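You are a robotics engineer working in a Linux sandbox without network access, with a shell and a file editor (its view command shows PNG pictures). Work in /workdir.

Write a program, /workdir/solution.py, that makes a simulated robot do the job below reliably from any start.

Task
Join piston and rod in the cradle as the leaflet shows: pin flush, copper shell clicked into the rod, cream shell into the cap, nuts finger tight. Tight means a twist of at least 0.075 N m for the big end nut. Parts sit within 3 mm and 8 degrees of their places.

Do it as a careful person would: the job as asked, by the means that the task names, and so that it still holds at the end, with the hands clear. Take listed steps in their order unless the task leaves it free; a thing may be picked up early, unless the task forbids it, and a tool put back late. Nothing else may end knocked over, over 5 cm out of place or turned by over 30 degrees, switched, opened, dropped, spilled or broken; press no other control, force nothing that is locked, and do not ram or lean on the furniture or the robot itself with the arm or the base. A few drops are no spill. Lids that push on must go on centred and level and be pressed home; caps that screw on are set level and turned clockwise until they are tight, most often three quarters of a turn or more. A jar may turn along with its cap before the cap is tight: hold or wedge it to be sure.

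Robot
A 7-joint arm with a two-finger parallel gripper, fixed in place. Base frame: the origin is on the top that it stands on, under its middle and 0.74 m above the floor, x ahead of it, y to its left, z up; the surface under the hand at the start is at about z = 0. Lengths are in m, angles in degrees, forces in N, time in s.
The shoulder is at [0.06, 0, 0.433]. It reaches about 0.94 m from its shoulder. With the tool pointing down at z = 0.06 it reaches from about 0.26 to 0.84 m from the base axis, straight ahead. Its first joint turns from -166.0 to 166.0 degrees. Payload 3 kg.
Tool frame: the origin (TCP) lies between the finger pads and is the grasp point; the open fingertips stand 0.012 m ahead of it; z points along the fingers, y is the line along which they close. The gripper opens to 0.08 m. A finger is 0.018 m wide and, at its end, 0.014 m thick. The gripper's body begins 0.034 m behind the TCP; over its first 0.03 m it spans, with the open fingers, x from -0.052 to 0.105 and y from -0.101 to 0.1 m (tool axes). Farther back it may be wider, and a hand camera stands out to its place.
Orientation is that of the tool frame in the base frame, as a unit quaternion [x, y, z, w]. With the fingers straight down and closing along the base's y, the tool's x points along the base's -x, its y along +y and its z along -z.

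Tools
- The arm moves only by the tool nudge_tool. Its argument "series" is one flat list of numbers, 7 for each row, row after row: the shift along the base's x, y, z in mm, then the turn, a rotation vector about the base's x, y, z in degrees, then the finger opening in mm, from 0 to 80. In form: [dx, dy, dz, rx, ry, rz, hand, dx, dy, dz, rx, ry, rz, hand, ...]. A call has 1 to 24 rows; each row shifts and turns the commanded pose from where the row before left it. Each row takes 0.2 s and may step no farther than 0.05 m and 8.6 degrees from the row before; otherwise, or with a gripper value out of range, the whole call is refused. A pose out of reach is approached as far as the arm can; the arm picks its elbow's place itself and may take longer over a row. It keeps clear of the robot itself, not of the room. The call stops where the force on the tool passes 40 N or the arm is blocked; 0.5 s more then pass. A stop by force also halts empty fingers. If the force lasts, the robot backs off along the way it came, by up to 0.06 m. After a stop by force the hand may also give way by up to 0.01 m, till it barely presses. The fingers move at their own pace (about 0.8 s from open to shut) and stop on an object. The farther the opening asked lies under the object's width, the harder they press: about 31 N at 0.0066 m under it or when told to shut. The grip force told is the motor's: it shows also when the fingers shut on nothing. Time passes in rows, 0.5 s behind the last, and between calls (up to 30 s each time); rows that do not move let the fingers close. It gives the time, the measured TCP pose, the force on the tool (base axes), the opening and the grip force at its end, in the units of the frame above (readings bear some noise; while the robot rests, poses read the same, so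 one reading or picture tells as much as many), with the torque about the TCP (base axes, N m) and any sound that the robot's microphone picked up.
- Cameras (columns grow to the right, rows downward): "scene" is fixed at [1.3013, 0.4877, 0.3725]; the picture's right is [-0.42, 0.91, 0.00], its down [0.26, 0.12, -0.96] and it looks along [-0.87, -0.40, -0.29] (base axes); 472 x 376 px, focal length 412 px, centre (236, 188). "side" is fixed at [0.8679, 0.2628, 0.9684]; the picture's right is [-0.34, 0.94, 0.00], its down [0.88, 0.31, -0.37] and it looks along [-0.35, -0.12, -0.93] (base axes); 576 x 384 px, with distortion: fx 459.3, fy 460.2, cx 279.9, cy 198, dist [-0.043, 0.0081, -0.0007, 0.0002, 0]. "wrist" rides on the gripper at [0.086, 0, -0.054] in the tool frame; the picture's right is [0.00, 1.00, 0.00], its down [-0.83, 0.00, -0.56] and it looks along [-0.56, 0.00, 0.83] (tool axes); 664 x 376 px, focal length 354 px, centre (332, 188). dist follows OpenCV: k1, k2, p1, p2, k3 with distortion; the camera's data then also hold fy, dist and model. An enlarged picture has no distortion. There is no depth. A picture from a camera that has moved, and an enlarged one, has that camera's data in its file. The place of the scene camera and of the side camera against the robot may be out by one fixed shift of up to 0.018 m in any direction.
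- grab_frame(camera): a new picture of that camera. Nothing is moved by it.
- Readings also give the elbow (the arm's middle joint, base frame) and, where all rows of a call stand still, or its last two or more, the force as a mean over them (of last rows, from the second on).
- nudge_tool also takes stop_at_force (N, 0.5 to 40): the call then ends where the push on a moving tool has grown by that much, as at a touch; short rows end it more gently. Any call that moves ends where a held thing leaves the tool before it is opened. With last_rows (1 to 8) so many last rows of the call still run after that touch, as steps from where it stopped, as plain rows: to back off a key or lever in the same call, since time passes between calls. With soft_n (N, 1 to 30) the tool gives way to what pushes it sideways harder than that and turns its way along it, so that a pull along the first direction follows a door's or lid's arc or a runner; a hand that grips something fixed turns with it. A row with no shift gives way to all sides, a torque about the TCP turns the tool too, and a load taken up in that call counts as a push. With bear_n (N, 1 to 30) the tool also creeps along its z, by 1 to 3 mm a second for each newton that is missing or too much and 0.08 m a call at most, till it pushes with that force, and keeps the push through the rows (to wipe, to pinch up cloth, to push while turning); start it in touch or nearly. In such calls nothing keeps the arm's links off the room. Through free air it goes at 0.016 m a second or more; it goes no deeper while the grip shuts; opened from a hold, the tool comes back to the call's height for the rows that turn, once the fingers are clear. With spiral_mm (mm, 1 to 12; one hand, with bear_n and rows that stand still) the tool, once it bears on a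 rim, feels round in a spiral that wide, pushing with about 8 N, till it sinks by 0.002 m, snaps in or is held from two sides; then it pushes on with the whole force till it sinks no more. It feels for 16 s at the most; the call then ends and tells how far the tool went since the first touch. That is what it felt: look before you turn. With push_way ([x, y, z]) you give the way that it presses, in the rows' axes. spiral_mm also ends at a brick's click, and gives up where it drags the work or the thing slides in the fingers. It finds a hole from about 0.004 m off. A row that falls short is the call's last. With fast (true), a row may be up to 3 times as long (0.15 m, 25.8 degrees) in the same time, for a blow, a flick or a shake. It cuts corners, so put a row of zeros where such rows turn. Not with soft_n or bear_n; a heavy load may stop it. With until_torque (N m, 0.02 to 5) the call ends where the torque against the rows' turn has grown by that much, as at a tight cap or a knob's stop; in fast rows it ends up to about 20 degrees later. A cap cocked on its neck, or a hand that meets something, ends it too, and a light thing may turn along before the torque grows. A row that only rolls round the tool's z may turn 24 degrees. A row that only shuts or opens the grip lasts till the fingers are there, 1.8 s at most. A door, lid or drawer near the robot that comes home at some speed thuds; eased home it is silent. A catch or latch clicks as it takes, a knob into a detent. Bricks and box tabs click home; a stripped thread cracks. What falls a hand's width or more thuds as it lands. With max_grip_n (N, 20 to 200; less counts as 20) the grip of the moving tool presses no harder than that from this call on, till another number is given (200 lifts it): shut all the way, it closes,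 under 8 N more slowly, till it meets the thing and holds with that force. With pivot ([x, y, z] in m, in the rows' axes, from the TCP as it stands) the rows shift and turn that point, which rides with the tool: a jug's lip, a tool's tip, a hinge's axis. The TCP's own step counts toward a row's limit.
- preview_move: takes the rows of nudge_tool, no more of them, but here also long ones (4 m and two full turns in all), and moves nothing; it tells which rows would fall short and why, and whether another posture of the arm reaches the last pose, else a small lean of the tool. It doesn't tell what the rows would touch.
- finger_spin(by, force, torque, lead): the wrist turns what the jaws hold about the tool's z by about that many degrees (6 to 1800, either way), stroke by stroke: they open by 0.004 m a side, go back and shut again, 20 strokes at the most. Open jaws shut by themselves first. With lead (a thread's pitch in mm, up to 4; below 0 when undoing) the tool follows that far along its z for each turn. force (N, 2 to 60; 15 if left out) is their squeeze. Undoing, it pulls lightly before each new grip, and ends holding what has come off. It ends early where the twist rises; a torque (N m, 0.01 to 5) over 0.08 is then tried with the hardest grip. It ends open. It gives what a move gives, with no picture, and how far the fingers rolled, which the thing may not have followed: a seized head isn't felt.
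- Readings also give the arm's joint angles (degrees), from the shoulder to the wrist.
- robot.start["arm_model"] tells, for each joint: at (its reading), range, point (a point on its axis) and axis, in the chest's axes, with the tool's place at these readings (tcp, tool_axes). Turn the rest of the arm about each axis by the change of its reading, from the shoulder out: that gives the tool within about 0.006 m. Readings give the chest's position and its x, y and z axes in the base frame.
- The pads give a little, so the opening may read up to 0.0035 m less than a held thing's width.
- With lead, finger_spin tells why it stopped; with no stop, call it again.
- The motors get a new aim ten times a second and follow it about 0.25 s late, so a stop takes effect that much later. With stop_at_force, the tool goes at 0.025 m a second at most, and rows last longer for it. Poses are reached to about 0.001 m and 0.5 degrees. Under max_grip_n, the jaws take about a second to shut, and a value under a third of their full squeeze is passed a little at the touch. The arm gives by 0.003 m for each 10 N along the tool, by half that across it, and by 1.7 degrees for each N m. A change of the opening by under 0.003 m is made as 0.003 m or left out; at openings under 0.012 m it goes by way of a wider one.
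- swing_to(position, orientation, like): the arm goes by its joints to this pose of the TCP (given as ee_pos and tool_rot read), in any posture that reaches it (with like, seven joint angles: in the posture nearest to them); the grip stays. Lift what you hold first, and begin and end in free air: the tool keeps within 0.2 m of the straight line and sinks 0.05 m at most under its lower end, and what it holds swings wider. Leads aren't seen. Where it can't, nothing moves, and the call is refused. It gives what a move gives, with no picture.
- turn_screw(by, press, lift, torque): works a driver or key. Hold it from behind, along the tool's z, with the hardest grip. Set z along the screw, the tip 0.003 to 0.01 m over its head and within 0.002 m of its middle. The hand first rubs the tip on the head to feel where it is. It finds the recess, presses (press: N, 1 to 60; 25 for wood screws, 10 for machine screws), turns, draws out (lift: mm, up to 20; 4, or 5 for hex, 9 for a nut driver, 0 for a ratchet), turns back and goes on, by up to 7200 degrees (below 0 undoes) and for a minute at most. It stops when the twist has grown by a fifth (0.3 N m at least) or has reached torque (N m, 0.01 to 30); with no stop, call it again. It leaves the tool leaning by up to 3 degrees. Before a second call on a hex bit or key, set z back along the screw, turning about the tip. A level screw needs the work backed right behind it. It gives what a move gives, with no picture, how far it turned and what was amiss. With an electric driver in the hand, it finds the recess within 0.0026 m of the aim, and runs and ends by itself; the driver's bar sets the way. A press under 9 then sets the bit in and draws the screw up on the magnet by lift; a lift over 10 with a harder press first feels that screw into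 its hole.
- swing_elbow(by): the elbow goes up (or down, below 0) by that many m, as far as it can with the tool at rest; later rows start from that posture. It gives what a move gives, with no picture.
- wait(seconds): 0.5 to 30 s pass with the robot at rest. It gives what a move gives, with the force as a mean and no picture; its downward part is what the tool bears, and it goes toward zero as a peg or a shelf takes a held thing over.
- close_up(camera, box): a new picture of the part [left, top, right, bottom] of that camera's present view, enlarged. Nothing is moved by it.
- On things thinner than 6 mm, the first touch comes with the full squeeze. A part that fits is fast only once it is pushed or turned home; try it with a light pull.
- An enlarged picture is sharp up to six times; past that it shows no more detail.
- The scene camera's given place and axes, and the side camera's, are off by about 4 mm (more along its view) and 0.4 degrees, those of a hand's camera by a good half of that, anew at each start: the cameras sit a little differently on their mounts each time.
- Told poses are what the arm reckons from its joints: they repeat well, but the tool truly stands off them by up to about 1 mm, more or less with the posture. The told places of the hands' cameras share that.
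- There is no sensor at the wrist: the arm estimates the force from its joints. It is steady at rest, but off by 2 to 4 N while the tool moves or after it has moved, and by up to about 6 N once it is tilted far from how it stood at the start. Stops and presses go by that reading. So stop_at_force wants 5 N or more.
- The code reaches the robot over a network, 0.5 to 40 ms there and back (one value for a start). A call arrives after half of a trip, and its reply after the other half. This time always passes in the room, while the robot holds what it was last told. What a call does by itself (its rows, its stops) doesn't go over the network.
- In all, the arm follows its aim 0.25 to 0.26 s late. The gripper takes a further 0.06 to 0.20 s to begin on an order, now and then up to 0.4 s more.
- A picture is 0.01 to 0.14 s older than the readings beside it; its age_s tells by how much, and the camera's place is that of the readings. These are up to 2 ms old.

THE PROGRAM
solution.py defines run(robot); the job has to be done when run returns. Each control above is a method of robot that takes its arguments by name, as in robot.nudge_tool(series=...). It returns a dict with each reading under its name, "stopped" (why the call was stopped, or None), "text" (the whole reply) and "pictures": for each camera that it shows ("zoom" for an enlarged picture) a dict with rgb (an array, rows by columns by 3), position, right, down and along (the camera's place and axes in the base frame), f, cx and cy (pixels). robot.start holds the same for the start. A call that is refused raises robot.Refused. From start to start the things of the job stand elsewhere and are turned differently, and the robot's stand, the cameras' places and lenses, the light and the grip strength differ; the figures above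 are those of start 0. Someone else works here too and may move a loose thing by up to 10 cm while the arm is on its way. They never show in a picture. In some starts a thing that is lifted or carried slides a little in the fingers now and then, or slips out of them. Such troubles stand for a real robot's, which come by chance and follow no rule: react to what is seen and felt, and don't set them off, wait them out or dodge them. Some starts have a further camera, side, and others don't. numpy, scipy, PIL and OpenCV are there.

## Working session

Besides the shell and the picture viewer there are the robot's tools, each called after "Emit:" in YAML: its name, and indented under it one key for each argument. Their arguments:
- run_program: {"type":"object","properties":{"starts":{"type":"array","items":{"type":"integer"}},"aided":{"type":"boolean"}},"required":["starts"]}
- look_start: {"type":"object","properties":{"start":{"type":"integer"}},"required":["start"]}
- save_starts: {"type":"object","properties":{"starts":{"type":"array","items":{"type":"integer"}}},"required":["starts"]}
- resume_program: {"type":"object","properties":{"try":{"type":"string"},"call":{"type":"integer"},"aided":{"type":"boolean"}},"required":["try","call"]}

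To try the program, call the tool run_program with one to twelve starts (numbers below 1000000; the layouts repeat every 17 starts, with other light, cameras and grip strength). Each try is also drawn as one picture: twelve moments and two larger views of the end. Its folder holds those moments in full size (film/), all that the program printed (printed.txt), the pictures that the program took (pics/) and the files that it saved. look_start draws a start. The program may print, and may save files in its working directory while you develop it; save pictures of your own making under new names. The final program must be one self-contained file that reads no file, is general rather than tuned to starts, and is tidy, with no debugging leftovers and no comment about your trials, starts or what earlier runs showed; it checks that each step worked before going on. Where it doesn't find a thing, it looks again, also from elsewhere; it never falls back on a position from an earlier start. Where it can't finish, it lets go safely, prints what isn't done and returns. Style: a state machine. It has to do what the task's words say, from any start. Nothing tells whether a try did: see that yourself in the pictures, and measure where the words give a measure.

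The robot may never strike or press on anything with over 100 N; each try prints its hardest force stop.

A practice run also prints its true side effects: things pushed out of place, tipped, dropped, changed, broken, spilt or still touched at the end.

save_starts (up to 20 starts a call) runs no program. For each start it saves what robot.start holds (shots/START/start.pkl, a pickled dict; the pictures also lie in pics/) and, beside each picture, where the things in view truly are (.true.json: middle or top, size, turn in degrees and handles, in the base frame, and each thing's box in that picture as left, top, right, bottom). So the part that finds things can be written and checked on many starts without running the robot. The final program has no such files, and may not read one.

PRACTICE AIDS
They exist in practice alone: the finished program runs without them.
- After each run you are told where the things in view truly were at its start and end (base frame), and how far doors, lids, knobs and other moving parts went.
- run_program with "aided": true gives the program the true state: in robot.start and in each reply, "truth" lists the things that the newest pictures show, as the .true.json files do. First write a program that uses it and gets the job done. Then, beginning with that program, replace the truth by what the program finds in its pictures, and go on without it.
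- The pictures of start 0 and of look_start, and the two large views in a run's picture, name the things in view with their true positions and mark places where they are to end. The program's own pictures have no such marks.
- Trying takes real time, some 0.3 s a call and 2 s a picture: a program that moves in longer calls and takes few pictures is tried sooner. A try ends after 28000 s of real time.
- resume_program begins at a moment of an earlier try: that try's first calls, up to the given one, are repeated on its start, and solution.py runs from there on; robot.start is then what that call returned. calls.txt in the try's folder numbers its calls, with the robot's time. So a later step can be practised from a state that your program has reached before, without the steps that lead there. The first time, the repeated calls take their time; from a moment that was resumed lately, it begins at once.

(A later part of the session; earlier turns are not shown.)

```bash
cd /workdir && cat src/e_bench.py
```

```text
# ------------------------------------------------------------------------------------- bench

@dataclass(eq=False)
class Grasp:
    tool: np.ndarray            # the tool's pose in the part's frame
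    width: float                # mm between the pads
    cost: float
    skew: tuple = (0, 0, 0)     # the turn by which the pads stand off square until they shut

    @property
    def taking(self):
        return self.tool @ turn(*self.skew)

    @property
    def opening(self):
        slant = np.radians(abs(self.skew[2]))
        return min(self.width / np.cos(slant) + 18 * np.tan(slant) + 10, 80)


def fan(centre, width, depths, cost=0.0, angles=range(0, 360, 4)):
    """Grasps that close along the y of a frame in a part, from all round and with the camera on either side.

    The tool stays back from the frame's origin by one of the depths; the first ones are the best.
    """
    return [Grasp(centre @ turn(y=180 + a) @ shift(z=-back) @ turn(z=roll), width, cost + 0.4 * rank)
            for a in angles for rank, back in enumerate(depths) for roll in (0, 180)]


ALONG_BORE = turn(z=90)
UPRIGHT, UPSIDE_DOWN, ON_FACE, ON_FLANK = np.eye(4), turn(y=180), turn(y=90), turn(x=90)
HALF_TURNS = [np.eye(4), turn(z=180)]


@dataclass(eq=False)
class Part:
    name: str
    shape: Shape
    rests: list             # the ways that it can lie, beginning with the one that it is first wanted in
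    twins: list             # turns that leave it looking the same
    grasps: list            # grasps by which it can be fitted
    other_grasps: list      # grasps that only serve to lay it down differently
    pose: np.ndarray = None
    engaged: bool = False   # whether it has been left in its place, to be driven home or checked
    fitted: bool = False

    @property
    def middle(self):
        return apply(self.pose, self.shape.middle)


def shell(name):
    by_faces = [grasp for a in range(-75, 76, 15) for grasp in
                fan(turn(x=a) @ shift(z=-21.5) @ ALONG_BORE, 19.6, [5, 9, 12], 0.5, range(-60, 61, 10))]
    by_wall = [grasp for a in range(-60, 61, 20) for grasp in
               fan(turn(x=a) @ shift(z=-19.45) @ ON_FLANK, 4.1, [4, 8], 4, (70, 90, 110, 250, 270, 290))]
    return Part(name, SHELL, [UPRIGHT, ON_FACE, UPSIDE_DOWN], HALF_TURNS,
                fan(shift(z=-21.5) @ ALONG_BORE, 19.6, [13.2], angles=[0]),
                by_faces + by_wall + fan(shift(z=-2), 43, [0, 4, 7, 12, 16], angles=range(0, 360, 6)))


def nut(name):
    flats = [turn(z=a) for a in range(0, 180, 60)]
    return Part(name, NUT, [UPRIGHT, ON_FLANK], [turn(y=a) @ turn(z=b) for a in (0, 180) for b in range(0, 360, 60)],
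                [grasp for T in flats for grasp in fan(T, 13, [13.5], angles=[0, 180])],
                [grasp for T in flats for grasp in fan(T, 13, [7, 9.5, 12]) + fan(T @ ALONG_BORE, 15, [7, 9.5], 0.5)
                 + fan(T @ ALONG_BORE, 15, [12], 1.3, [*range(-60, 61, 4), *range(120, 241, 4)])]
                + fan(ON_FLANK, NUT_HEIGHT, [7, 9.5, 12], 0.5, range(0, 360, 10)))


class Bench:
    """What is known about the cradle and the parts."""

    def __init__(self):
        self.fixture = Part('cradle', CRADLE, [], [], [], [])
        self.board = None           # the frame of the board and the table: the cradle's, as it was first found
        self.suspects = Boxes()     # where a part that is being looked for may stand
        self.piston = Part('piston', PISTON, [UPRIGHT, ON_FLANK, UPSIDE_DOWN], HALF_TURNS,
                           fan(shift(z=PIN_HEIGHT) @ ALONG_BORE, 54, [3, 6]),
                           [grasp for a in range(-70, 71, 14) for grasp in
                            fan(shift(z=32) @ turn(z=a), min(62, 69 - abs(a) / 6), [0, 5], 0.5 + abs(a) / 25)])
        self.rod = Part('rod', ROD, [ON_FACE, turn(x=103)], HALF_TURNS,
                        fan(shift(z=60), 25.8, [5]) + fan(shift(z=62) @ ALONG_BORE, 13, [5], 2),
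                        fan(shift(z=96), 73, [5], 1) + fan(shift(z=40), 22.5, [5], 1.5)
                        + fan(shift(z=44) @ ALONG_BORE, 13, [5, 9], 2.5))
        self.pin = Part('pin', PIN, [UPRIGHT, ON_FACE], [turn(z=a) @ turn(x=b) for a in (0, 180) for b in (0, -10, 10)],
                        [grasp for x in (-24, 24) for grasp in fan(shift(x=x), 16, [6, 7.5], angles=range(-44, 45, 4))],
                        [grasp for x in (0, -22, 22) for grasp in fan(shift(x=x), 16, [6, 7.5], abs(x) / 22)]
                        + fan(ALONG_BORE, PIN_LENGTH, [7.5, 10, 12], 1))
        self.copper, self.cream = shell('copper shell'), shell('cream shell')
        self.cap = Part('cap', CAP, [UPSIDE_DOWN, ON_FACE, UPRIGHT], HALF_TURNS,
                        fan(shift(z=9.8), 74.8, [5, 7]),
                        fan(shift(z=22) @ ALONG_BORE, 20, [3, 7], 0.5)
                        + [grasp for y in (-29, 29) for closing, width in [(ALONG_BORE, 20), (ON_FLANK, CAP_HEIGHT)]
                           for grasp in fan(shift(y=y, z=9.8) @ closing, width, [4, 8], 1, range(0, 360, 8))])
        self.nuts = [nut('first nut'), nut('second nut')]
        self.parts = [self.piston, self.rod, self.cap, self.pin, self.copper, self.cream, *self.nuts]   # large first

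    @property
    def cradle(self):
        return self.fixture.pose

    def known(self, *without):
        return [part for part in self.parts if part.pose is not None and part not in without]

    def missing(self):
        return [part for part in self.parts if part.pose is None and not part.fitted]

    @contextmanager
    def supposing(self, places):
        """The bench as it would be with some parts in other places."""
        before = {part: part.pose for part in places}
        for part, place in places.items():
            part.pose = place
        try:
            yield
        finally:
            for part, place in before.items():
                part.pose = place

    def move_cradle(self, place):
        motion = place @ inverse(self.cradle)
        for part in [self.fixture, *(part for part in self.known() if part.engaged or part.fitted)]:
            part.pose = motion @ part.pose

    def supports(self):
        return (TABLE + BOARD).at(self.board)

    def things(self, *without):
        """The boxes of all that is known to stand on the table and the board."""
        furniture = STAND + (RAILS + LEAFLET).at(self.board) + (FIXTURE + BOLTS).at(self.cradle)
        return sum((part.shape.boxes.at(part.pose) for part in self.known(*without)), furniture)

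    def obstacles(self, *without):
        """All that the arm has to keep off, with the room that missing parts might take."""
        unknown = (CLUTTER if self.missing() else CHOCKS).at(self.board) + self.suspects
        return self.supports() + self.things(*without) + unknown

    def scenery(self, *without):
        """The shapes that may hide a part from the camera."""
        return [(part.shape, part.pose) for part in [self.fixture, *self.known()] if part not in without]

    def ground(self, points):
        """The height of the table, the board or the cradle's plate under some points."""
        def within(frame, half):
            return (np.abs(apply(inverse(frame), points)[..., :2]) < np.array(half) * MM).all(-1)

        under = [within(self.cradle, (80, 80)), within(self.board @ shift(y=-20), (310, 150))]
        return self.board[2, 3] + np.select(under, [PLATE_TOP, BOARD_TOP]) * MM

    def peril(self, points):
        """How likely a part that fell from some points would be to go over the table's front edge."""
        _, y, z = np.moveaxis(apply(inverse(self.board), points) / MM, -1, 0)
        return np.exp(-np.maximum(y - TABLE_FRONT, 0) / (10 + 0.3 * np.abs(z)))

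    def rested(self, shape, T):
        """One or more poses, raised or lowered until the shape touches what is under it."""
        corners = shape.hull @ np.swapaxes(T[..., :3, :3], -1, -2) + T[..., None, :3, 3]
        T = T.copy()
        T[..., 2, 3] += (self.ground(corners) - corners[..., 2]).max(-1)
        return T

    def elevation(self, shape, T):
        """How high a shape is over the ground."""
        return max((T - self.rested(shape, T))[2, 3], 0)

    def lying(self, part, spot, anyhow=False):
        """The poses in which a part may lie at a spot: in one of its rests or, if asked for, tilted as well."""
        ups = None if anyhow else [rest[2, :3] for rest in part.rests]
        return self.rested(part.shape, pose(spot) @ attitudes(part.shape, ups))

    def free_spots(self, part, count=6):
        """Roomy places on the board within easy reach, each with its cost."""
        grid = product(range(-260, 261, 20), range(-130, 71, 20))
        spots = np.array([self.board @ shift(x, y, BOARD_TOP) for x, y in grid])
        things, size = self.things(part), part.shape.radius / MM
        low, high = (Boxes([[-1, 1, -1, 1, z, z + 50]]).gap(spots, things) for z in (1, 100))
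        reach = np.hypot(spots[:, 0, 3] - 0.06, spots[:, 1, 3])
        costs = (4 * np.exp((size - low) / 20) + 6 * np.exp(-high / 80) + ((reach - 0.48) / 0.15) ** 2
                 + 2 * np.linalg.norm(spots[:, :3, 3] - part.middle, axis=1) + np.where(low > size + 3, 0, np.inf))
        chosen = []
        while len(chosen) < count and np.isfinite(costs.min()):
            chosen.append((costs.min(), spots[costs.argmin(), :3, 3]))
            costs[np.linalg.norm(spots[:, :3, 3] - chosen[-1][1], axis=1) < 0.07] = np.inf
        return chosen

    def perches(self, part, fall, count=12):
        """The poses in which a part that fell from some pose may be caught on top of things, the nearest first."""
        things, found = self.things(part), []
        for x, y in sorted(product(range(-40, 41, 10), repeat=2), key=lambda aside: np.hypot(*aside)):
            way = np.array([shift(x, y, z) @ fall for z in range(15, -int(fall[2, 3] / MM), -3)])
            blocked = part.shape.boxes.gap(way, things) < -1
            for T in way[:-1][blocked[1:] > blocked[:-1]]:
                if self.elevation(part.shape, T) > 6 * MM and all(apart(T, other)[0] > 19 for other in found):
                    found.append(T)
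        return found[:count]

    def buried(self, part):
        """Whether the middle of a part lies deep inside one that is fitted."""
        fitted = sum((other.shape.boxes.at(other.pose) for other in self.known(part) if other.fitted), Boxes())
        return Boxes([0] * 6).gap(pose(part.middle), fitted)[0] < -4

    def settled(self, part):
        """The part's pose without what a picture cannot tell: a round part's roll and a flat one's slight tilt."""
        T, up = part.pose, part.pose[2, :3]
        if part.shape is PIN:
            return T @ turn(x=np.degrees(np.arctan2(-up[1], up[2])))
        if part.shape is SHELL and abs(up[0]) < 0.1:
            rests = [unit(up * [0, 1, 1])]
        else:
            rests = [(rest @ twin)[2, :3] for rest in part.rests for twin in part.twins]
        nearest = min(rests, key=lambda rest: angle(rest, up))
        if angle(nearest, up) > 3:
            return T
        about = pose(part.shape.middle)
        return T @ about @ aligning(nearest, up) @ inverse(about)
```

```bash
cd /workdir && cat src/f_sight.py
```

```text
# ------------------------------------------------------------------------------------- sight

@dataclass
class Fit:
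    evidence: float
    agreement: float
    pose: np.ndarray
    views: list = ()


class Sight:
    """Finds and measures things with the hand camera."""
    SLIDING = spread([3, 3, 0.01], [0.01, 0.01, 2])     # the doubt about a thing that can only slide on the board

    def __init__(self, arm, bench):
        self.arm, self.bench = arm, bench

    def heading(self, T):
        return np.degrees(np.arctan2(T[1, 0], T[0, 0]))

    def look_down(self, target):
        """Point the camera at a place from so high up that nothing on the table is in the way."""
        bearing = np.degrees(np.arctan2(target[1], target[0]))
        unknown = STAND + Boxes([[-1000, 1000, -1000, 1000, -100, 290]])
        tools = [self.arm.camera_at(target, 520, bearing, dip) for dip in (65, 75, 85)]
        self.arm.travel_to_best(tools, [1, 0, 0], unknown)

    def fit_cradle(self, T):
        """Fit the cradle to an enlarged picture, near a pose or one of its quarter turns."""
        view = self.arm.picture(apply(T, CRADLE.middle), 0.14)
        guesses = [match(CRADLE, [T @ turn(z=quarter + a) for a in range(-8, 9)], view, 25, 1.5)[0]
                   for quarter in range(0, 360, 90)]
        fits = [self.fit(self.bench.fixture, [view], T, spread([5, 5, 3], [0.3, 0.3, 2]), 2, sway=0) for T in guesses]
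        return max(fits, key=lambda fit: fit.agreement)

    def find_cradle(self):
        """Look down from high up, bearing by bearing, until the cradle shows."""
        arm = self.arm
        arm.glide(moved(arm.pose, EZ * max(0.38 - arm.pose[2, 3], 0)), step=40)
        ahead = np.degrees(np.arctan2(arm.pose[1, 3], arm.pose[0, 3]))
        for reach, bearing in product((0.5, 0.68), sorted(range(-80, 121, 40), key=lambda b: abs(b - ahead))):
            with suppress(Unreachable):
                self.look_down(apply(turn(z=bearing), reach * EX))
                view = arm.picture()
                guesses = [[pose(spot) @ turn(z=a) for a in range(0, 360, 4)] for spot in green_spots(view)]
                rough = [self.fit_cradle(match(CRADLE, turns, view, 70, 3)[0]) for turns in guesses]
                for T in (fit.pose for fit in rough if fit.agreement > 0.5):
                    self.look_down(T[:3, 3])
                    seen = self.fit_cradle(T)
                    if seen.agreement > 0.75:
                        place = pose(seen.pose[:3, 3] * [1, 1, 0]) @ turn(z=self.heading(seen.pose))
                        self.bench.fixture.pose = self.bench.board = place
                        return
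        raise Setback('the cradle is nowhere to be seen')

    def calibrate(self):
        """Measure the cradle from several sides, and with it how the camera sits on the hand."""
        arm, bench = self.arm, self.bench
        target, views = apply(bench.cradle, [0, 0.01, 0.05]), []
        ways = list(product((230, 280), range(0, 360, 20), (45, 60, 75)))
        for k in range(4):
            tools = [arm.camera_at(target, *way) for way in ways]
            costs = [way[0] / 100 + sum(4 * np.exp(-apart(T, view.tool)[1] / 40) for view in views)
                     for way, T in zip(ways, tools)]
            arm.travel_to_best(tools, costs, bench.obstacles())
            views.append(arm.picture(target, 0.11))
        arm.set_grip(30)
        tips = arm.picture(apply(arm.pose, [0.005, 0, 0.003]), 0.02), fingertips(arm.opening)
        arm.set_grip(80)
        arm.correction, bench.fixture.pose = calibrate(bench.cradle, views, *tips)
        if agreement(CRADLE, bench.cradle, views) < 0.65 or agreement(tips[1], np.eye(4), tips[:1]) < 0.35:
            arm.correction = np.eye(4)
            raise Setback('the pictures of the cradle do not agree')
        bench.board = bench.cradle

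    def stand_back(self, x, y, heading, dip):
        """Take the camera high over a place given in the board's frame."""
        arm, bench = self.arm, self.bench
        ways = list(product((290, 330, 380), (0, 180, 30, -30, 150, 210, 90, 270), range(dip, dip - 31, -10)))
        target, ahead = apply(bench.board, [x * MM, y * MM, 0]), self.heading(bench.board) + heading
        tools = [arm.camera_at(target, far, ahead + a, down) for far, a, down in ways]
        costs = [far / 30 + 4 * abs(np.sin(np.radians(a))) + (dip - down) / 8 for far, a, down in ways]
        arm.travel_to_best(tools, costs, bench.obstacles())

    def retire(self):
        """Take the hand well clear of the work."""
        ways = np.array(list(product((480, 400, 320), range(0, 360, 30), (60, 75))))
        tools = [self.arm.camera_at(self.bench.fixture.middle, *way) for way in ways]
        self.arm.travel_to_best(tools, -ways[:, 0] / 25, self.bench.obstacles())

    def unexplained(self, view):
        """Which edges of a picture lie where parts can be, and belong to nothing that is known."""
        bench, pixels = self.bench, np.argwhere(view.edges)[:, ::-1]
        points = view.on_plane(pixels, bench.ground(view.on_plane(pixels, 0.01))[:, None] + 4 * MM)
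        lines = LABEL.at(bench.cradle) + BOARD_EDGES.at(bench.board)
        known = (bench.things() + lines + view.hand.grown(2).at(view.pose)).grown(3)
        x, y, _ = apply(inverse(bench.board), points).T / MM
        return (abs(x) < 590) & (-232 < y) & (y < 160) & ~known.block(view.eye, points)

    def candidates(self, part, view, guesses, radius, count):
        """The likeliest unlike poses of a part, within radius mm of the guesses."""
        shape, others, unlike = part.shape, self.bench.scenery(part), []
        for T in match(shape, guesses, view, radius, max(1, shape.radius / MM / 20))[:200]:
            if len(unlike) < count and all(apart(T @ twin, other)[1] > 20 for other in unlike for twin in part.twins):
                unlike.append(T)
        poses = [match(shape, T @ wobbles(shape), view, 4, 0.8)[0] for T in unlike]
        poses = [refine(shape, T, [view], spread(4, 6), (1.5, 1, 0.7, 0.4), others, sway=0) for T in poses]
        return sorted(poses, key=lambda T: -evidence(shape, T, [view], others))

    def look(self, middle, radius, ways, costs, earlier=()):
        """A picture of a sphere from one of the ways (distance, heading, dip), unlike the earlier views."""
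        tools = [self.arm.camera_at(middle, *way) for way in ways]
        eyes = (tools @ self.arm.mount)[:, :3, 3]
        for view in earlier:
            costs = costs + 6 * np.exp(-(angle(eyes - middle, view.eye - middle) / 40) ** 2)
        self.arm.travel_to_best(tools, costs, self.bench.obstacles())
        return self.arm.picture(middle, radius)

    def look_at(self, part, earlier=()):
        """A picture of a loose part from where least hides it."""
        near = max(135, 2.3 * part.shape.radius / MM + 30)
        ways = list(product((near, near + 50, near + 120, near + 180), range(0, 360, 20), (40, 56, 72)))
        things = self.bench.supports() + self.bench.things(part)
        points = apply(part.pose, part.shape.corners[::7]) + EZ * 2 * MM
        eyes = [(self.arm.camera_at(part.middle, *way) @ self.arm.mount)[:3, 3] for way in ways]
        costs = np.array([8 * things.block(eye, points).mean() + way[0] / 60 + abs(way[2] - 52) / 50
                          for way, eye in zip(ways, eyes)])
        return self.look(part.middle, part.shape.radius * 1.1 + 0.012, ways, costs, earlier)

    def fit(self, part, views, guess, doubt, reach=1.5, hosts=(), **options):
        """Refine a guess at a part's pose, with its hosts as anchors; returns the evidence, agreement and pose."""
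        others, anchors = self.bench.scenery(part, *hosts), [(host.shape, host.pose) for host in hosts]
        reaches = [r for r in (2, 1.5, 1, 0.7, 0.4, 0.25) if r <= reach]
        T = refine(part.shape, guess, views, doubt, reaches, others, anchors, **options)
        scene = part.shape, T, views, others + anchors
        return Fit(evidence(*scene), agreement(*scene), T, views)

    def track(self, part, views, strays, radius, doubt, reach=1.5, **options):
        """Fit a part where it should be or, if the pictures clearly say so, in one of the stray poses."""
        fits = [self.fit(part, views, match(part.shape, strays, view, radius, 0.5, level=False)[0], doubt, 1, **options)
                for view in views]
        stray = max(fits, key=lambda fit: fit.evidence)
        expected = self.fit(part, views, part.pose, doubt, reach, **options)
        return stray if stray.evidence > expected.evidence + 0.15 * abs(expected.evidence) + 5 else expected

    def measure(self, part):
        """Measure a loose part from two sides; returns the views."""
        bench, shape, others, fits = self.bench, part.shape, self.bench.scenery(part), []
        views = [self.look_at(part)]
        tumbled = pose(EZ * bench.elevation(shape, part.pose)) @ bench.lying(part, part.middle, anyhow=True)
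        for T in self.candidates(part, views[0], np.concatenate([part.pose @ wobbles(shape), tumbled]), 15, 4):
            if agreement(shape, T, [views[0]], others) > 0.5 or evidence(shape, T, [views[0]], others) > 60:
                if len(views) == 1:
                    part.pose = T
                    views.append(self.look_at(part, views))
                ray = unit(apply(T, shape.middle) - views[0].eye) * MM
                depths = [moved(T, ray * k) for k in np.arange(-20, 20, 0.5)]
                for guess in match(shape, depths, views[1], 1, 0.45)[:3:2]:
                    fits.append(self.fit(part, views, guess, spread(2, 4), 1))
        best = max(fits, key=lambda fit: fit.evidence, default=Fit(0, 0, part.pose))
        for _ in range(2 if fits else 0):           # one view leaves the tilt in doubt
            part.pose = best.pose
            best = self.track(part, views, best.pose @ wobbles(shape), 4, spread(2, 4), 1)
        part.pose = best.pose
        if best.agreement < 0.55 or best.evidence < 100 or part.middle[2] < bench.ground(part.middle) + 3 * MM:
            raise Lost(part, 'is not where it seemed to be')
        if shape is SHELL and (max(redness(view, part.pose) for view in views) > 0.5) != (part is bench.copper):
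            raise Lost(part, 'was taken for the other shell')
        if shape is not SHELL and bench.buried(part):
            raise Lost(part, 'was taken for a piece of the work')
        part.pose = bench.settled(part)
        return views

    def examine(self, part, ways, doubt, strays, hosts):
        """Fit a part in the cradle to two pictures, taken from some of the distances, headings and dips."""
        ways, views = np.array(list(product(*ways))) + [0, self.heading(self.bench.cradle), 0], []
        for _ in range(2):
            views.append(self.look(part.middle, part.shape.radius + 0.012, ways, ways[:, 0] / 60, views))
        return self.track(part, views, part.pose @ np.array(strays), 2.5 * doubt[:3].min() / MM + 1, doubt, hosts=hosts)

    def trace_cradle(self, view):
        """Fit the cradle where it was or, if the picture clearly says so, where it may have been slid."""
        old = guess = self.bench.cradle
        for turns, radius, slack in (range(-40, 41, 4), 110, 4), (range(-8, 9), 25, 2), (range(-3, 4), 8, 1):
            guess = match(CRADLE, [guess @ turn(z=a) for a in turns], view, radius, slack)[0]
        fits = [self.fit(self.bench.fixture, [view], T, self.SLIDING, 2, sway=0) for T in (old, guess)]
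        return max(fits, key=lambda fit: fit.evidence)

    def follow_cradle(self):
        """Look whether the cradle has been moved; what sits in it has then moved along."""
        bench, views = self.bench, []
        ways = np.array(list(product((330, 400), range(0, 360, 20), (60, 75))))
        for _ in range(3):
            views.append(self.look(bench.fixture.middle, 0.19, ways, ways[:, 0] / 60, views))
            seen = self.trace_cradle(views[-1])
            if seen.agreement > 0.6:
                if max(apart(bench.cradle, seen.pose)) > 2.5:
                    bench.move_cradle(seen.pose)
                    closer = [(230, 280), range(0, 360, 20), (45, 60)]
                    bench.move_cradle(self.examine(bench.fixture, closer, self.SLIDING, [np.eye(4)], ()).pose)
                return
        raise Setback('the cradle is no longer to be seen')

    def sightings(self, part, views):
        """Where a part may lie, going by some overviews: the likeliest places first, and tilted poses last."""
        shape, tried = part.shape, []
        spots = [(busy, view, view.on_plane(pixel, 0.025)) for view in views
                 for pixel, busy in zip(*busy_spots(view, self.unexplained(view), shape.radius, 4))]
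        spots.sort(key=lambda spot: -spot[0])
        for anyhow, count in ((False, 12), (True, 6)):
            found = [(self.candidates(part, view, self.bench.lying(part, spot, anyhow),
                                      max(0.7 * shape.radius / MM, 14), 1 + 2 * anyhow)[0], [view])
                     for busy, view, spot in spots[:count] if busy > 0.2 * spots[0][0]]
            for T, where in sorted(found, key=lambda pair: -evidence(shape, *pair)):
                middle = apply(T, shape.middle)
                if agreement(shape, T, where) > 0.58 and all(np.linalg.norm(middle - p) > 0.015 for p in tried):
                    tried.append(middle)
                    yield T

    def search(self, part, places):
        """Look closely at each of the places where a part may be; returns whether it was there."""
        for part.pose in places:
            try:
                self.measure(part)
                return True
            except Setback:
                part.pose = None
        return False

    def search_perches(self, part, fall):
        """Look whether a part that fell from some pose has been caught on top of something."""
        bench, perches = self.bench, self.bench.perches(part, fall)
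        bench.suspects = sum((part.shape.boxes.at(T) for T in perches), CLUTTER.at(bench.board))
        self.search(part, perches)
        bench.suspects = Boxes()

    def survey(self):
        """Look the bench over, from ever other places; returns whether all missing parts were found."""
        bench = self.bench
        for first, y, heading, dip in [(-260, -40, 0, 90), (-200, -20, 0, 90), (-320, 20, 90, 65), (-260, -90, 30, 70)]:
            views = []
            for x in range(first, 431, 125):
                with suppress(Unreachable):
                    self.stand_back(x, y, heading, dip)
                    views.append(self.arm.mosaic())
            if all(self.search(part, self.sightings(part, views)) for part in bench.missing()):
                return True
        return False
```

```bash
cd /workdir && cat src/b_models.py && cat src/i_job.py
```

```text
# ------------------------------------------------------------------------------------ models
# The cradle's frame has its origin on the table under the cup, x along the board and y toward
# the post. A part's frame has x along its bore and z upward, as the part sits in the cradle.

BORE = turn(*[120 / np.sqrt(3)] * 3)            # lays a solid of revolution along x
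BOARD_TOP, PLATE_TOP, CUP_FLOOR, TABLE_FRONT = 12.0, 24.0, 45.8, -235.0
PIN_HEIGHT, ROD_LENGTH, STUD_Y, STUD_TOP = 25.6, 104.8, 29.5, 134.2
CAP_HEIGHT, CAP_BACK, NUT_HEIGHT, PITCH, PIN_LENGTH = 19.6, 29.3, 13.4, 1.25, 54.0
ROD_LEAN = 7.0
PISTON_SEAT = shift(z=CUP_FLOOR)
ROD_SEAT = shift(z=CUP_FLOOR + PIN_HEIGHT) @ turn(x=-ROD_LEAN)

CRADLE = Shape([
    loft([[(x, y, z) for x, y in rounded_square(half, 7)] for half, z in [(80, 12), (80, 23.2), (79, 24.2)]]),
    block(-55, 55, -75, -60.8, 24.2, 24.3),
    lathe([(37.8, 45), (37.8, 53.9), (32.9, 53.9), (32, 52), (32, CUP_FLOOR)]),
    block(-11.8, 11.8, 56, 73.6, 24.2, 160.3),
    put(ROD_SEAT, block(-16.9, 16.9, 37.3, 48.3, 83.3, 99)),
    *[put(ROD_SEAT, prism([(s * 10.5, 37.3), (s * 10.5, 31), (s * 12.5, 28.6), (s * 15, 28.6), (s * 16.9, 31),
                           (s * 16.9, 37.3)], 83.3, 99)) for s in (1, -1)]])
PISTON = Shape([
    lathe([(30.8, 0.5), (30.8, 11.6)]),
    *twice(arc(27.9, 31, 11.6, 47.1, 46, 134, 11),
           put(shift(z=PIN_HEIGHT) @ BORE, tube(8.2, 12.45, 11.3, 26.3)),
           block(18, 20.9, 11, 22, 11.6, 35.6), block(18, 20.9, -22, -11, 11.6, 35.6))])
ROD = Shape([
    put(BORE, tube(8.7, 12.3, -9.85, 9.85)),
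    put(BORE, prism([(-8.5, 9), (8.5, 9), (14.45, 81), (-14.45, 81)], -6.5, 6.5)),
    put(shift(z=ROD_LENGTH) @ BORE, arc(21.65, 27.6, -10, 10, 180, 360)),
    *twice(block(-10, 10, 21.8, 36.5, 87.3, ROD_LENGTH),
           put(shift(y=STUD_Y), lathe([(3.7, ROD_LENGTH), (3.7, STUD_TOP - 1), (2.7, STUD_TOP)], n=16)))])
PIN = Shape([put(BORE, tube(4.3, 7.9, -26.8, 26.8))])
PIN_HOLE = Shape([put(BORE, lathe([(4.3, 26.7), (4.3, 26.8)]))])       # tells a flush pin from an empty bore
SHELL = Shape([put(BORE, arc(19.5, 21.5, -9.82, 9.82, 180, 360))])
CAP_SECTIONS = [(37.4, 0, CAP_HEIGHT), (21.65, 0, CAP_HEIGHT), (21.2, 4.4, CAP_HEIGHT), (19.4, 9.6, CAP_HEIGHT),
                (17.2, 13.1, 21.6), (14.7, 15.9, 23.4), (11.95, 18.05, 24.9), (11.9, 18.1, 29.3), (8.1, 20.1, 29.3),
                (4.1, 21.3, 29.3)]              # y, and the lowest and highest z there
CAP = Shape([
    loft([[(-10, y, low), (10, y, low), (10, y, high), (-10, y, high)]
          for y, low, high in [*CAP_SECTIONS, (0, 21.65, 29.3), *np.array(CAP_SECTIONS[::-1]) * [-1, 1, 1]]]),
    *twice(loft([[(4.6 * np.cos(a), max(STUD_Y + 4.6 * np.sin(a), inner), z) for a in np.arange(16) * np.pi / 8]
                 for inner, z in [(27.6, 0), (0, CAP_HEIGHT)]]))],
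    Boxes([[-10, 10, -y, y, 0, z] for y, z in [(37.4, CAP_HEIGHT), (18, 23.5), (12, CAP_BACK)]]))
NUT = Shape([lathe([(7.5, -5.7), (7.5, 5.7)], n=6), tube(4.3, 6.3, -NUT_HEIGHT / 2, NUT_HEIGHT / 2, 24)])

# The furniture of the job in the cradle's frame. The leaflet is allowed any place behind the board.
LEVEL = Boxes([[-1000, 1000, -1000, 1000, -100, 0]])
TABLE = Boxes([[-600, 600, TABLE_FRONT, 420, -100, 0]])
BOARD = Boxes([[-310, 310, -170, 130, 0, BOARD_TOP]])
RAILS = Boxes([[-310, -296, -160, 120, 12, 25], [296, 310, -160, 120, 12, 25]])
CHOCKS = Boxes([[215, 245, -4, 3, 12, 17], [215, 245, 17, 24, 12, 17]])
FIXTURE = (Boxes([[-80, 80, -80, 80, 12, 24.5], [-12, 12, 56, 74, 24, 161]])
           + sum((Boxes([[-38, 38, -16, 16, 24, 54]]).at(turn(z=a)) for a in (0, 45, 90, 135)), Boxes())
           + Boxes([[-17, 17, 37.3, 49, 83, 100], [-17, -10.5, 28, 38, 83, 100],
                    [10.5, 17, 28, 38, 83, 100]]).at(ROD_SEAT))
BOLTS = Boxes([[x - 7, x + 7, y - 7, y + 7, 24, 30] for x in (-69, 69) for y in (-69, 69)])
LABEL = Boxes([[-55, 55, -75, -61, 24, 27]])
BOARD_EDGES = Boxes([[-310, 310, -170, -169, 0, 14], [-310, 310, 129, 130, 0, 14]])
CLUTTER = Boxes([[-500, 500, -250, 150, 0, 90]])       # where parts that are not yet found may stand
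LEAFLET = Boxes([[-330, 330, 0, 330, -150, 0]]).at(shift(y=152) @ turn(x=54))

# The robot's stand and column in the base frame, and the hand in the tool's frame.
STAND = Boxes([[-210, 152, -132, 217, 68, 102], [-80, 130, -70, 70, 100, 520], [-200, -120, 150, 230, 100, 1200]])
HAND = Boxes([[-21, 21, -103, 103, -65, -34], [-32, 32, -104, 104, -112, -65], [-54, -30, -17, 17, -83, -42],
              [72, 108, -20, 20, -86, -48], [28, 80, -10, 10, -104, -74]])
WRIST = sum((Boxes([[-47, 47, -33, 33, -290, -110]]).at(turn(z=a)) for a in (0, 90)),
            Boxes([[-42, 42, -95, 108, -152, -110]]))
MOUNT = shift(85.7, 0, -54.8) @ turn(y=-34.24) @ turn(z=90)


def fingers(opening):
    """The boxes of both fingers at an opening in mm."""
    parts = [(6.3, 14.2, 8, 11.9), (8.1, 14.2, 8, 10.6), (8.9, 14.2, -5.5, 8.9), (10.5, 19, -14, -5.5),
             (10.5, 25, -34, -14)]
    finger = Boxes([[-half, half, opening / 2, opening / 2 + thick, z0, z1] for half, thick, z0, z1 in parts])
    return finger + finger.at(turn(z=180))


def fingertips(opening):
    """The shape of both fingertips, which tells where the camera sits on its mount."""
    side = [(8.8, -5.5), (8.8, 8.6), (7.9, 10.5), (6, 11.8), (-6, 11.8), (-7.9, 10.5), (-8.8, 8.6), (-8.8, -5.5)]
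    return Shape(twice(*[loft([[(x, opening / 2 + y, z) for x, z in side] for y in ends])
                         for ends in [(0, 9.3), (9.3, 14.2)]]))


# ------------------------------------------------------------------------------ state machine

class Job:
    """The states of the job; each does its work and returns the next one."""
    PATIENCE = 12               # rounds that one step of the leaflet may take

    def __init__(self, robot):
        self.arm, self.bench = Arm(robot), Bench()
        self.sight = Sight(self.arm, self.bench)
        self.hand = Hand(self.arm, self.bench, self.sight)
        bench = self.bench
        self.steps = [SeatPiston(self, bench.piston, [bench.fixture]),
                      StandRod(self, bench.rod, [bench.piston, bench.fixture]),
                      InsertPin(self, bench.pin, [bench.piston, bench.rod]),
                      ClickShell(self, bench.copper, bench.rod, shift(z=ROD_LENGTH)),
                      ClickShell(self, bench.cream, bench.cap, turn(y=180)),
                      FitCap(self, bench.cap, [bench.rod]),
                      RunNut(self, bench.nuts[0], 1),
                      RunNut(self, bench.nuts[1], -1)]
        self.precautions = [Clear(step, step.part) for step in self.steps[2:]]
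        self.task = self.plan = None
        self.fall = None        # a loose part that has just been lost, and its last pose
        self.oriented = False
        self.rounds = Counter()

    def run(self):
        state = self.orient
        while state:
            try:
                state = state()
            except Lost as loss:
                print(f'Setback: {loss}.')
                self.fall = None if loss.part.engaged else (loss.part, loss.part.pose)
                loss.part.pose, loss.part.engaged = None, False
                state = self.recover
            except Setback as setback:
                print(f'Setback: {setback}.')
                self.hand.regrets += self.plan.tools if self.plan else []
                state = self.recover

    def undone(self):
        return [step for step in self.steps if not step.part.fitted]

    def orient(self):
        self.sight.find_cradle()
        self.sight.calibrate()
        self.oriented = True
        return self.choose

    def choose(self):
        self.plan = None
        if not self.undone():
            return self.review
        self.task = step = self.undone()[0]
        if self.fall:
            return self.trace_fall
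        if self.bench.missing():
            return self.search
        if step.part is self.bench.rod and self.precautions:
            return self.make_room
        self.rounds[step] += 1
        if self.rounds[step] > self.PATIENCE:
            return self.leave
        if step.part.engaged:
            return self.check
        self.task, self.plan = step.prepare()
        return self.fetch

    def trace_fall(self):
        fall, self.fall = self.fall, None
        self.sight.search_perches(*fall)
        return self.choose

    def search(self):
        """Find the missing parts; one that shows nowhere on the bench may have dropped into its seat."""
        if self.sight.survey():
            return self.choose
        step, missing = self.task, self.bench.missing()
        print(f'Setback: the {missing[0].name} is nowhere to be seen.')
        self.rounds['vain searches'] += 1
        if self.rounds['vain searches'] > 2:
            return self.leave
        if missing == [step.part] and step.seats():
            step.part.pose, step.part.engaged = step.seats()[0], True
            return self.check
        return self.search

    def make_room(self):
        precaution = self.precautions[0]
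        self.rounds[precaution] += 1
        if self.rounds[precaution] > 3 or not precaution.needed():
            self.precautions.remove(precaution)
            return self.choose
        self.task, self.plan = precaution.prepare()
        return self.fetch

    def fetch(self):
        self.hand.pick(self.task.part, self.plan)
        self.hand.carry(self.plan.path[0], self.plan.place_posture)
        self.hand.aim()
        return self.fit

    def fit(self):
        self.task.fit(self.plan)
        return self.check

    def check(self):
        self.task.check()
        self.task.finish()
        return self.choose

    def review(self):
        """Make sure that the later steps have not undone the first ones."""
        for step in self.steps[:3]:
            try:
                step.check()
            except Setback as setback:
                print(f'In doubt: {setback}.')
        return self.leave

    def recover(self):
        self.plan = None
        self.rounds['setbacks'] += 1
        if self.rounds['setbacks'] > 3 * self.PATIENCE:
            return self.leave
        if self.hand.part:
            self.hand.put_back()
        self.hand.back_off()
        if not self.oriented:
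            return self.orient
        with suppress(Unreachable):
            self.sight.follow_cradle()
        return self.choose

    def leave(self):
        with suppress(Setback):
            if self.hand.part:
                self.hand.put_back()
        with suppress(Setback):
            if self.oriented:
                self.sight.retire()
        undone = ', '.join(step.part.name for step in self.undone())
        print(f'Not fitted: {undone}.' if undone else 'Piston and rod are joined.')


def run(robot):
    Job(robot).run()
```

```bash
cd /workdir && cat src/c_vision.py && cat dev/t_sheet.py dev/t_leaf.py
```

```text
# ------------------------------------------------------------------------------------ vision

CHANCE = 0.35       # the share of any outline that falls on edges in a busy picture


class View:
    """A picture with its camera's pose and the edges that it shows."""
    BINS = 12

    def __init__(self, picture, correction=np.eye(4)):
        axes = np.c_[picture['right'], picture['down'], picture['along']]
        self.told = pose(picture['position'], Rotation.from_matrix(axes).as_matrix())
        self.pose = self.nominal = self.told @ correction
        self.f, self.centre = picture['f'], np.array([picture['cx'], picture['cy']]) - 0.5
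        self.tone = cv2.GaussianBlur(np.log(np.float32(picture['rgb']) + 20), (0, 0), 1.0)
        self.size = np.array(self.tone.shape[1::-1])
        self.hand = Boxes()
        dx, dy = (cv2.Sobel(self.tone, cv2.CV_32F, *order) / 8 for order in ((1, 0), (0, 1)))
        channel = np.argmax(dx ** 2 + dy ** 2, 2)[..., None]
        dx, dy = (np.take_along_axis(d, channel, 2)[..., 0] for d in (dx, dy))
        self.noise = max(float(np.median(np.hypot(dx, dy))), 0.003)
        self.edges = cv2.Canny(np.int16(dx * 1e4), np.int16(dy * 1e4), self.noise * 2.5e4,
                               self.noise * 4.5e4, L2gradient=True) > 0
        self.facing, self.strength = np.arctan2(dy, dx)[self.edges], np.hypot(dx, dy)[self.edges] / self.noise
        self.distance = np.ones((self.BINS, *self.edges.shape), np.uint8)       # to edges, in quarter pixels
        for k, layer in enumerate(self.distance):
            layer[self.edges] = np.abs(np.sin(self.facing - k * np.pi / self.BINS)) > 0.3
            layer[:] = 4 * np.minimum(cv2.distanceTransform(layer, cv2.DIST_L2, 3), 63.75)

    @property
    def eye(self):
        return self.pose[:3, 3]

    def project(self, points):
        local = (points - self.eye) @ self.pose[:3, :3]
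        return self.centre + self.f * local[..., :2] / np.maximum(local[..., 2:], 1e-3)

    def on_plane(self, pixels, height):
        """Where the rays of some pixels meet a level plane."""
        flat = (np.asarray(pixels) - self.centre) / self.f
        rays = np.concatenate([flat, np.ones_like(flat[..., :1])], -1) @ self.pose[:3, :3].T
        return self.eye + rays * (height - self.eye[2]) / np.minimum(rays[..., 2:], -1e-3)

    def scale(self, point):
        """Pixels for each mm at a point."""
        return self.f * MM / max((point - self.eye) @ self.pose[:3, 2], 0.02)

    def inside(self, pixels):
        return ((pixels > 3) & (pixels < self.size - 4)).all(-1)

    def trace(self, points, directions):
        """The pixels of points on edges, and the edges' normals in the picture."""
        pixels = self.project(points)
        along = self.project(points + 1e-4 * directions) - pixels
        return pixels, unit(along[:, ::-1] * [1, -1] + 1e-12)

    def bins(self, normals):
        return np.round(np.arctan2(normals[:, 1], normals[:, 0]) * self.BINS / np.pi).astype(int) % self.BINS

    def visible(self, shape, T, others=(), count=500, creases=True):
        """The outline of a shape, in its own frame, as far as nothing hides it in this view."""
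        points, directions = shape.outline(apply(inverse(T), self.eye), count, creases)
        world = apply(T, points)
        seen = self.inside(self.project(world)) & ~self.hand.at(self.pose).block(self.eye, world)
        for other, place in others:
            back = inverse(place)
            seen &= ~other.hides(apply(back, self.eye), apply(back, world))
        return points[seen], directions[seen]

    def search(self, pixels, normals, reach):
        """How far along its normal the likeliest edge lies from each pixel, and how clear it is."""
        steps = np.arange(-int(2 * reach) - 3, int(2 * reach) + 4)
        profile = 0
        for aside in (-1.5, 0, 1.5):
            start = pixels + aside * normals[:, ::-1] * [1, -1]
            at = (start[:, None] + steps[:, None] * normals[:, None]).astype(np.float32)
            profile = profile + cv2.remap(self.tone, at, None, cv2.INTER_LINEAR, None, cv2.BORDER_REPLICATE) / 3
        slope = np.abs(profile[:, 2:] - profile[:, :-2]).max(2) / 2
        before, here, after = slope[:, :-2], slope[:, 1:-1], slope[:, 2:]
        clarity = np.clip((here / self.noise - 2) / 6, 0, 1) * ((here > before) & (here >= after))
        offset = steps[2:-2] + 0.5 * (before - after) / np.minimum(before - 2 * here + after, -1e-9)
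        likely = np.sqrt(clarity) * here ** 0.25 * np.exp(-0.5 * (steps[2:-2] / reach) ** 2)
        best = np.arange(len(pixels)), likely.argmax(1)
        return np.where(clarity[best] > 0, offset[best], 0), clarity[best]


def stitch(upper, lower):
    """Two pictures, one above the other and at the same exposure."""
    gain = np.float32(np.median((upper[-1] + 1.0) / (lower[0] + 1.0), axis=0))
    return np.vstack([upper / np.sqrt(gain), lower * np.sqrt(gain)])


def hits(shape, T, views, others=()):
    """For each visible point of a shape's outline, whether it lies on an edge of the pictures."""
    found = []
    for view in views:
        points, directions = view.visible(shape, T, others)
        pixels, normals = view.trace(apply(T, points), directions @ T[:3, :3].T)
        x, y = np.round(pixels).astype(int).T
        slack = max(1.5, 0.35 * view.scale(apply(T, shape.middle)))
        found += list(view.distance[view.bins(normals), y, x] <= 4 * slack)
    return np.array(found)


def agreement(shape, T, views, others=()):
    """The share of a shape's visible outline that the pictures bear out."""
    found = hits(shape, T, views, others)
    return found.sum() / max(len(found), 60 * len(views))


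def evidence(shape, T, views, others=()):
    """How much more of a shape's outline the pictures bear out than chance would."""
    return (hits(shape, T, views, others) - CHANCE).sum()


def edge_equations(view, T, outline, reach):
    """Weighted equations for the twist of a pose that brings an outline onto a picture's edges."""
    points, directions = outline
    world = apply(T, points)
    pixels, normals = view.trace(world, directions @ T[:3, :3].T)
    scale = view.scale(world.mean(0))
    reach = max(reach * scale, 1.5)
    offset, clarity = view.search(pixels, normals, reach)
    local = (world - view.eye) @ view.pose[:3, :3]
    pull = np.c_[normals, -(normals * local[:, :2]).sum(1) / local[:, 2]] * view.f / local[:, 2:]
    pull = pull @ view.pose[:3, :3].T
    weight = np.sqrt(clarity) / (1 + (offset / (0.6 * reach)) ** 2) / (1.0 + 0.3 * scale + 0.3 * reach)
    return world, pull * weight[:, None], offset * weight


def twist_rows(T, world, pull):
    """How a twist of the frame T moves points along their pull."""
    pull, arm = pull @ T[:3, :3], (world - T[:3, 3]) @ T[:3, :3]
    return np.c_[pull, np.cross(arm, pull)]


def spread(mm, degrees):
    """Standard deviations of a twist."""
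    return np.r_[np.broadcast_to(mm, 3) * MM, np.radians(np.broadcast_to(degrees, 3))]


def refine(shape, T, views, doubt, reaches, others=(), anchors=(), sway=0.4, about=None):
    """Fit the pose of a shape to pictures, from a guess with the given doubt about a frame of the shape.

    Each view may stand off its pose by about sway mm; anchors, things with known poses, tell how.
    Returns the pose; the views' poses are corrected in place.
    """
    deviation = np.r_[doubt, np.full(3 * len(views), sway * MM + 1e-9)]
    about = pose(shape.middle) if about is None else about
    state, guess = np.zeros(len(deviation)), T
    for view in views:
        view.pose = view.nominal
    for reach in reaches:
        things = [(shape, T), *anchors]
        outlines = [[view.visible(*thing, [*others, *things[:k], *things[k + 1:]], creases=reach < 0.8)
                     for k, thing in enumerate(things)] for view in views]
        for _ in range(2):
            normal, right = np.diag(deviation ** -2), -state / deviation ** 2
            for i, view in enumerate(views):
                for k, outline in enumerate(outlines[i]):
                    if len(outline[0]) < 8:
                        continue
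                    place = things[k][1] if k else T
                    world, pull, offset = edge_equations(view, place, outline, min(reach, 1.0) if k else reach)
                    rows = np.zeros((len(pull), len(state)))
                    rows[:, 6 + 3 * i:9 + 3 * i] = -pull
                    if k == 0:
                        rows[:, :6] = twist_rows(T @ about, world, pull)
                    normal, right = normal + rows.T @ rows, right + rows.T @ offset
            state = state + np.linalg.solve(normal, right)
            T = guess @ about @ twist(state[:6]) @ inverse(about)
            for i, view in enumerate(views):
                view.pose = moved(view.nominal, state[6 + 3 * i:9 + 3 * i])
    return T


def match(shape, guesses, view, radius, slack, level=True):
    """Slide each guessed pose over the picture by up to radius mm, on its level or across the view.

    Returns the poses, the best first.
    """
    scale = view.scale(apply(guesses[0], shape.middle))
    slack = max(slack * scale, 1.5)
    stride, span = max(int(slack), 1), int(radius * scale)
    steps = np.arange(-(span // stride), span // stride + 1) * stride
    pad = span + 1
    table = np.uint8(255 * np.exp(-0.5 * (np.arange(256) / 4 / slack) ** 2))
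    merit = np.pad([cv2.LUT(layer, table) for layer in view.distance], [(0, 0), (pad, pad), (pad, pad)])
    slides = (steps[:, None] * merit.shape[2] + steps).ravel()
    results = []
    for T in guesses:
        eye = apply(inverse(T), view.eye)
        points, directions = shape.sketch(eye) if len(guesses) > 80 else view.visible(shape, T, count=300)
        pixels, normals = view.trace(apply(T, points), directions @ T[:3, :3].T)
        seen = view.inside(pixels)
        x, y = np.round(pixels[seen]).astype(int).T + pad
        cells = np.ravel_multi_index((view.bins(normals[seen]), y, x), merit.shape)
        scores = merit.ravel()[cells[:, None] + slides].sum(0) / 255 - CHANCE * seen.sum()
        slide = steps[list(divmod(scores.argmax(), len(steps)))][::-1]
        middle = apply(T, shape.middle)
        if level:
            found = view.on_plane(view.project(middle) + slide, middle[2])
        else:
            found = middle + view.pose[:3, :2] @ slide * MM / view.scale(middle)
        results.append((scores.max(), moved(T, found - middle)))
    return [T for _, T in sorted(results, key=lambda result: -result[0])]


def shows(view, shape, T):
    """Whether a picture clearly shows a small shape near a pose."""
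    return agreement(shape, match(shape, [T], view, 3.5, 0.3, level=False)[0], [view]) > 0.75


def calibrate(cradle, views, finger_view, tips):
    """Fit the camera's error on its mount and the cradle's pose to pictures of the cradle and the fingertips."""
    finger_view.pose = finger_view.told = MOUNT
    finger_view.hand = Boxes()
    sights = [(finger_view, tips, np.eye(4))] + [(view, CRADLE, cradle) for view in views]
    slides = [T[:3, 3] - match(shape, [T], view, 14, 1.0, level=False)[0][:3, 3] for view, shape, T in sights]
    state = np.r_[np.zeros(12), np.ravel(slides)]
    deviation = np.r_[spread(3, 0.25), spread([20, 20, 1], [0.03, 0.03, 5]),
                      np.repeat([0.02] + [0.5] * len(views), 3) * MM]
    for reach in (1.5, 1.5, 1.5, 1, 1, 1, 0.7, 0.5, 0.3, 0.3):
        correction, place = twist(state[:6]), cradle @ twist(state[6:12])
        normal, right = np.diag(deviation ** -2), -state / deviation ** 2
        for i, (view, shape, T) in enumerate(sights):
            own, T = slice(12 + 3 * i, 15 + 3 * i), place if i else T
            view.pose = moved(view.told @ correction, state[own])
            world, pull, offset = edge_equations(view, T, view.visible(shape, T, (), 900, reach < 0.8), reach)
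            rows = np.zeros((len(pull), len(state)))
            rows[:, :6], rows[:, own] = -twist_rows(view.pose, world, pull), -pull
            if i:
                rows[:, 6:12] = twist_rows(T, world, pull)
            normal, right = normal + rows.T @ rows, right + rows.T @ offset
        state = state + np.linalg.solve(normal, right)
    return twist(state[:6]), cradle @ twist(state[6:12])


def peaks(field, width, count):
    """The pixels and heights of the highest peaks of a field."""
    rows, columns = np.nonzero((field > 0) & (field == cv2.dilate(field, np.ones((int(width) | 1,) * 2, np.uint8))))
    best = np.argsort(-field[rows, columns])[:count]
    return np.c_[columns, rows][best], field[rows, columns][best]


def green_spots(view, count=3):
    """The places at the height of the cradle's plate that are greenest against their surroundings."""
    green = view.tone[..., 1] - view.tone[..., 0]
    width = 50 * view.scale(view.on_plane(view.centre, 0))
    contrast = cv2.GaussianBlur(green, (0, 0), width) - cv2.GaussianBlur(green, (0, 0), 2 * width)
    return view.on_plane(peaks(contrast, 31, count)[0], PLATE_TOP * MM) * [1, 1, 0]


def busy_spots(view, chosen, radius, count):
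    """The pixels round which the chosen edges of a picture run in most directions, and how busy it is there."""
    width, cell = 0.55 * radius / MM * view.scale(view.on_plane(view.centre, 0)), 4
    rows, columns = np.array(np.nonzero(view.edges)) // cell
    weights = chosen * np.clip(view.strength / 15, 0, 1)
    sums = np.zeros((*(view.size[::-1] // cell + 1), 3))
    np.add.at(sums, (rows, columns), weights[:, None] * np.cos(np.outer(view.facing, [0, 2, 2]) - [0, 0, np.pi / 2]))
    sums = cv2.GaussianBlur(sums, (0, 0), width / cell, borderType=cv2.BORDER_CONSTANT)
    pixels, heights = peaks(sums[..., 0] - 0.75 * np.hypot(sums[..., 1], sums[..., 2]), 2 * width / cell, count)
    return (pixels + 0.5) * cell, heights * width / cell ** 2


def redness(view, T):
    """How much redder than blue a shell looks."""
    points = [(x, 20.5 * np.cos(a), -20.5 * np.sin(a)) for x in (-6, 0, 6) for a in np.linspace(0.2, np.pi - 0.2, 15)]
    x, y = np.clip(view.project(apply(T, np.array(points) * MM)), 0, view.size - 1).astype(int).T
    return np.median(view.tone[y, x, 0] - view.tone[y, x, 2])


def wobbles(shape):
    """Small turns about a shape's middle."""
    about = pose(shape.middle)
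    return np.array([about @ turn(*a) @ inverse(about) for a in product((-7, -3.5, 0, 3.5, 7), repeat=3)])


def attitudes(shape, ups=None):
    """Poses about a shape's middle, turned all round each of some upward directions; by default, all that differ."""
    step = np.clip(0.22 / shape.radius, 3, 15)
    if ups is None:
        step, height = max(step, 10), np.linspace(-0.995, 0.995, 240)
        around = np.arange(len(height)) * np.pi * (3 - np.sqrt(5))
        ups = np.c_[np.sqrt(1 - height ** 2)[:, None] * np.c_[np.cos(around), np.sin(around)], height]
        ups = ups[ups[:, 1] > 0]
    yaws = [turn(z=a) for a in np.arange(0, 360, step)]
    return np.concatenate([yaws @ (aligning(up, EZ) @ pose(-shape.middle)) for up in ups])
from off import *
import lay, os
SHEET = Shape([put(turn(x=54), block(-210, 210, 0, 327, -1, 0))])
TRUE={1:(82,296,11),2:(-58,324,-7),5:(-93,313,-7),7:(69,313,7),8:(-11,320,5),10:(-56,306,-12),11:(6,272,-5)}
items=[]
for d in sorted(glob.glob('/workdir/runs/0[45][0-9]_*/log.txt')):
    name=d.split('/')[-2]; L=int(name.split('start')[1])%17
    if name[:3] not in sys.argv[1:]: continue
    st=min(int(s.split('_')[-1][:-4]) for s in glob.glob(os.path.dirname(d)+'/state_*.pkl'))
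    R=Run(name,st); B=R.bench
    whole=[n for n in R.calls if n<st and 'wrist' in R.files[n]]
    v=R.view(whole[-1]); t=time.time()
    g=[B.board@shift(x,y)@turn(z=a) for x,y,a in product(range(-120,121,20),range(160,251,15),range(-15,16,2))]
    part=Part('leaflet',SHEET,[],[],[],[])
    fits=[R.sight.fit(part,[v],T,spread([5,5,.01],[.01,.01,2]),2,sway=0) for T in match(SHEET,g,v,12,2)[:6]]
    f=max(fits,key=lambda f:f.evidence); T=inverse(B.board)@f.pose
    print(name,L,f'{f.agreement:.2f}/{f.evidence:.0f}',(apply(T,[0,.0965,0])/MM)[:2].round(),round(R.sight.heading(T),1),TRUE.get(L),f'{time.time()-t:.1f}s',flush=True)
    items.append((v,[(SHEET,f.pose)]))
show(items[:6],cols=2)
from fake import *
import sol
L0=sol.LEAFLET
rng=np.random.default_rng(int(sys.argv[1])); res=Counter()
for n in range(int(sys.argv[2])):
    i=int(rng.integers(17)); job=make(str(i)); b=job.bench
    b.piston.pose=b.cradle@PISTON_SEAT; b.rod.pose=b.cradle@ROD_SEAT
    part=[b.pin,b.copper,b.cap,b.nuts[0]][n%4]
    while True:
        cx,cy,yaw=rng.uniform(-95,95),rng.uniform(272,325),rng.uniform(-12,12)
        true=Boxes([[-210,210,0,330,-150,0]]).at(shift(cx,cy)@turn(z=yaw)@shift(y=-96.5)@turn(x=54))
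        R=(turn(z=rng.uniform(0,360))@part.rests[rng.integers(len(part.rests))])[:3,:3]
        mid=apply(b.board,np.array([rng.uniform(-220,220),rng.uniform(135,225),0])*MM)
        T=b.rested(part.shape,pose(mid,R)@pose(-part.shape.middle)); c=apply(inverse(b.board)@T,part.shape.hull)/MM
        if c[:,1].min()>131 and part.shape.boxes.gap(T,true.at(b.board))[0]>0 and cy-96.5-210*abs(np.sin(np.radians(yaw)))>152: break
    part.pose=T; out=[]
    for name,L in [('now',L0),('behind',L0.at(shift(y=np.clip(c[:,1].max()-152,0,60)))),('true',true)]:
        sol.LEAFLET=L; k=cheapest(job.hand.any_picks(part)); out.append(k); res[part.name,name]+=k<np.inf; res[part.name,name+' good']+=k<4
    sol.LEAFLET=L0; res[part.name,'n']+=1
for p in ('pin','copper shell','cap','first nut'): print(p,{k[1]:int(v) for k,v in res.items() if k[0]==p})
```

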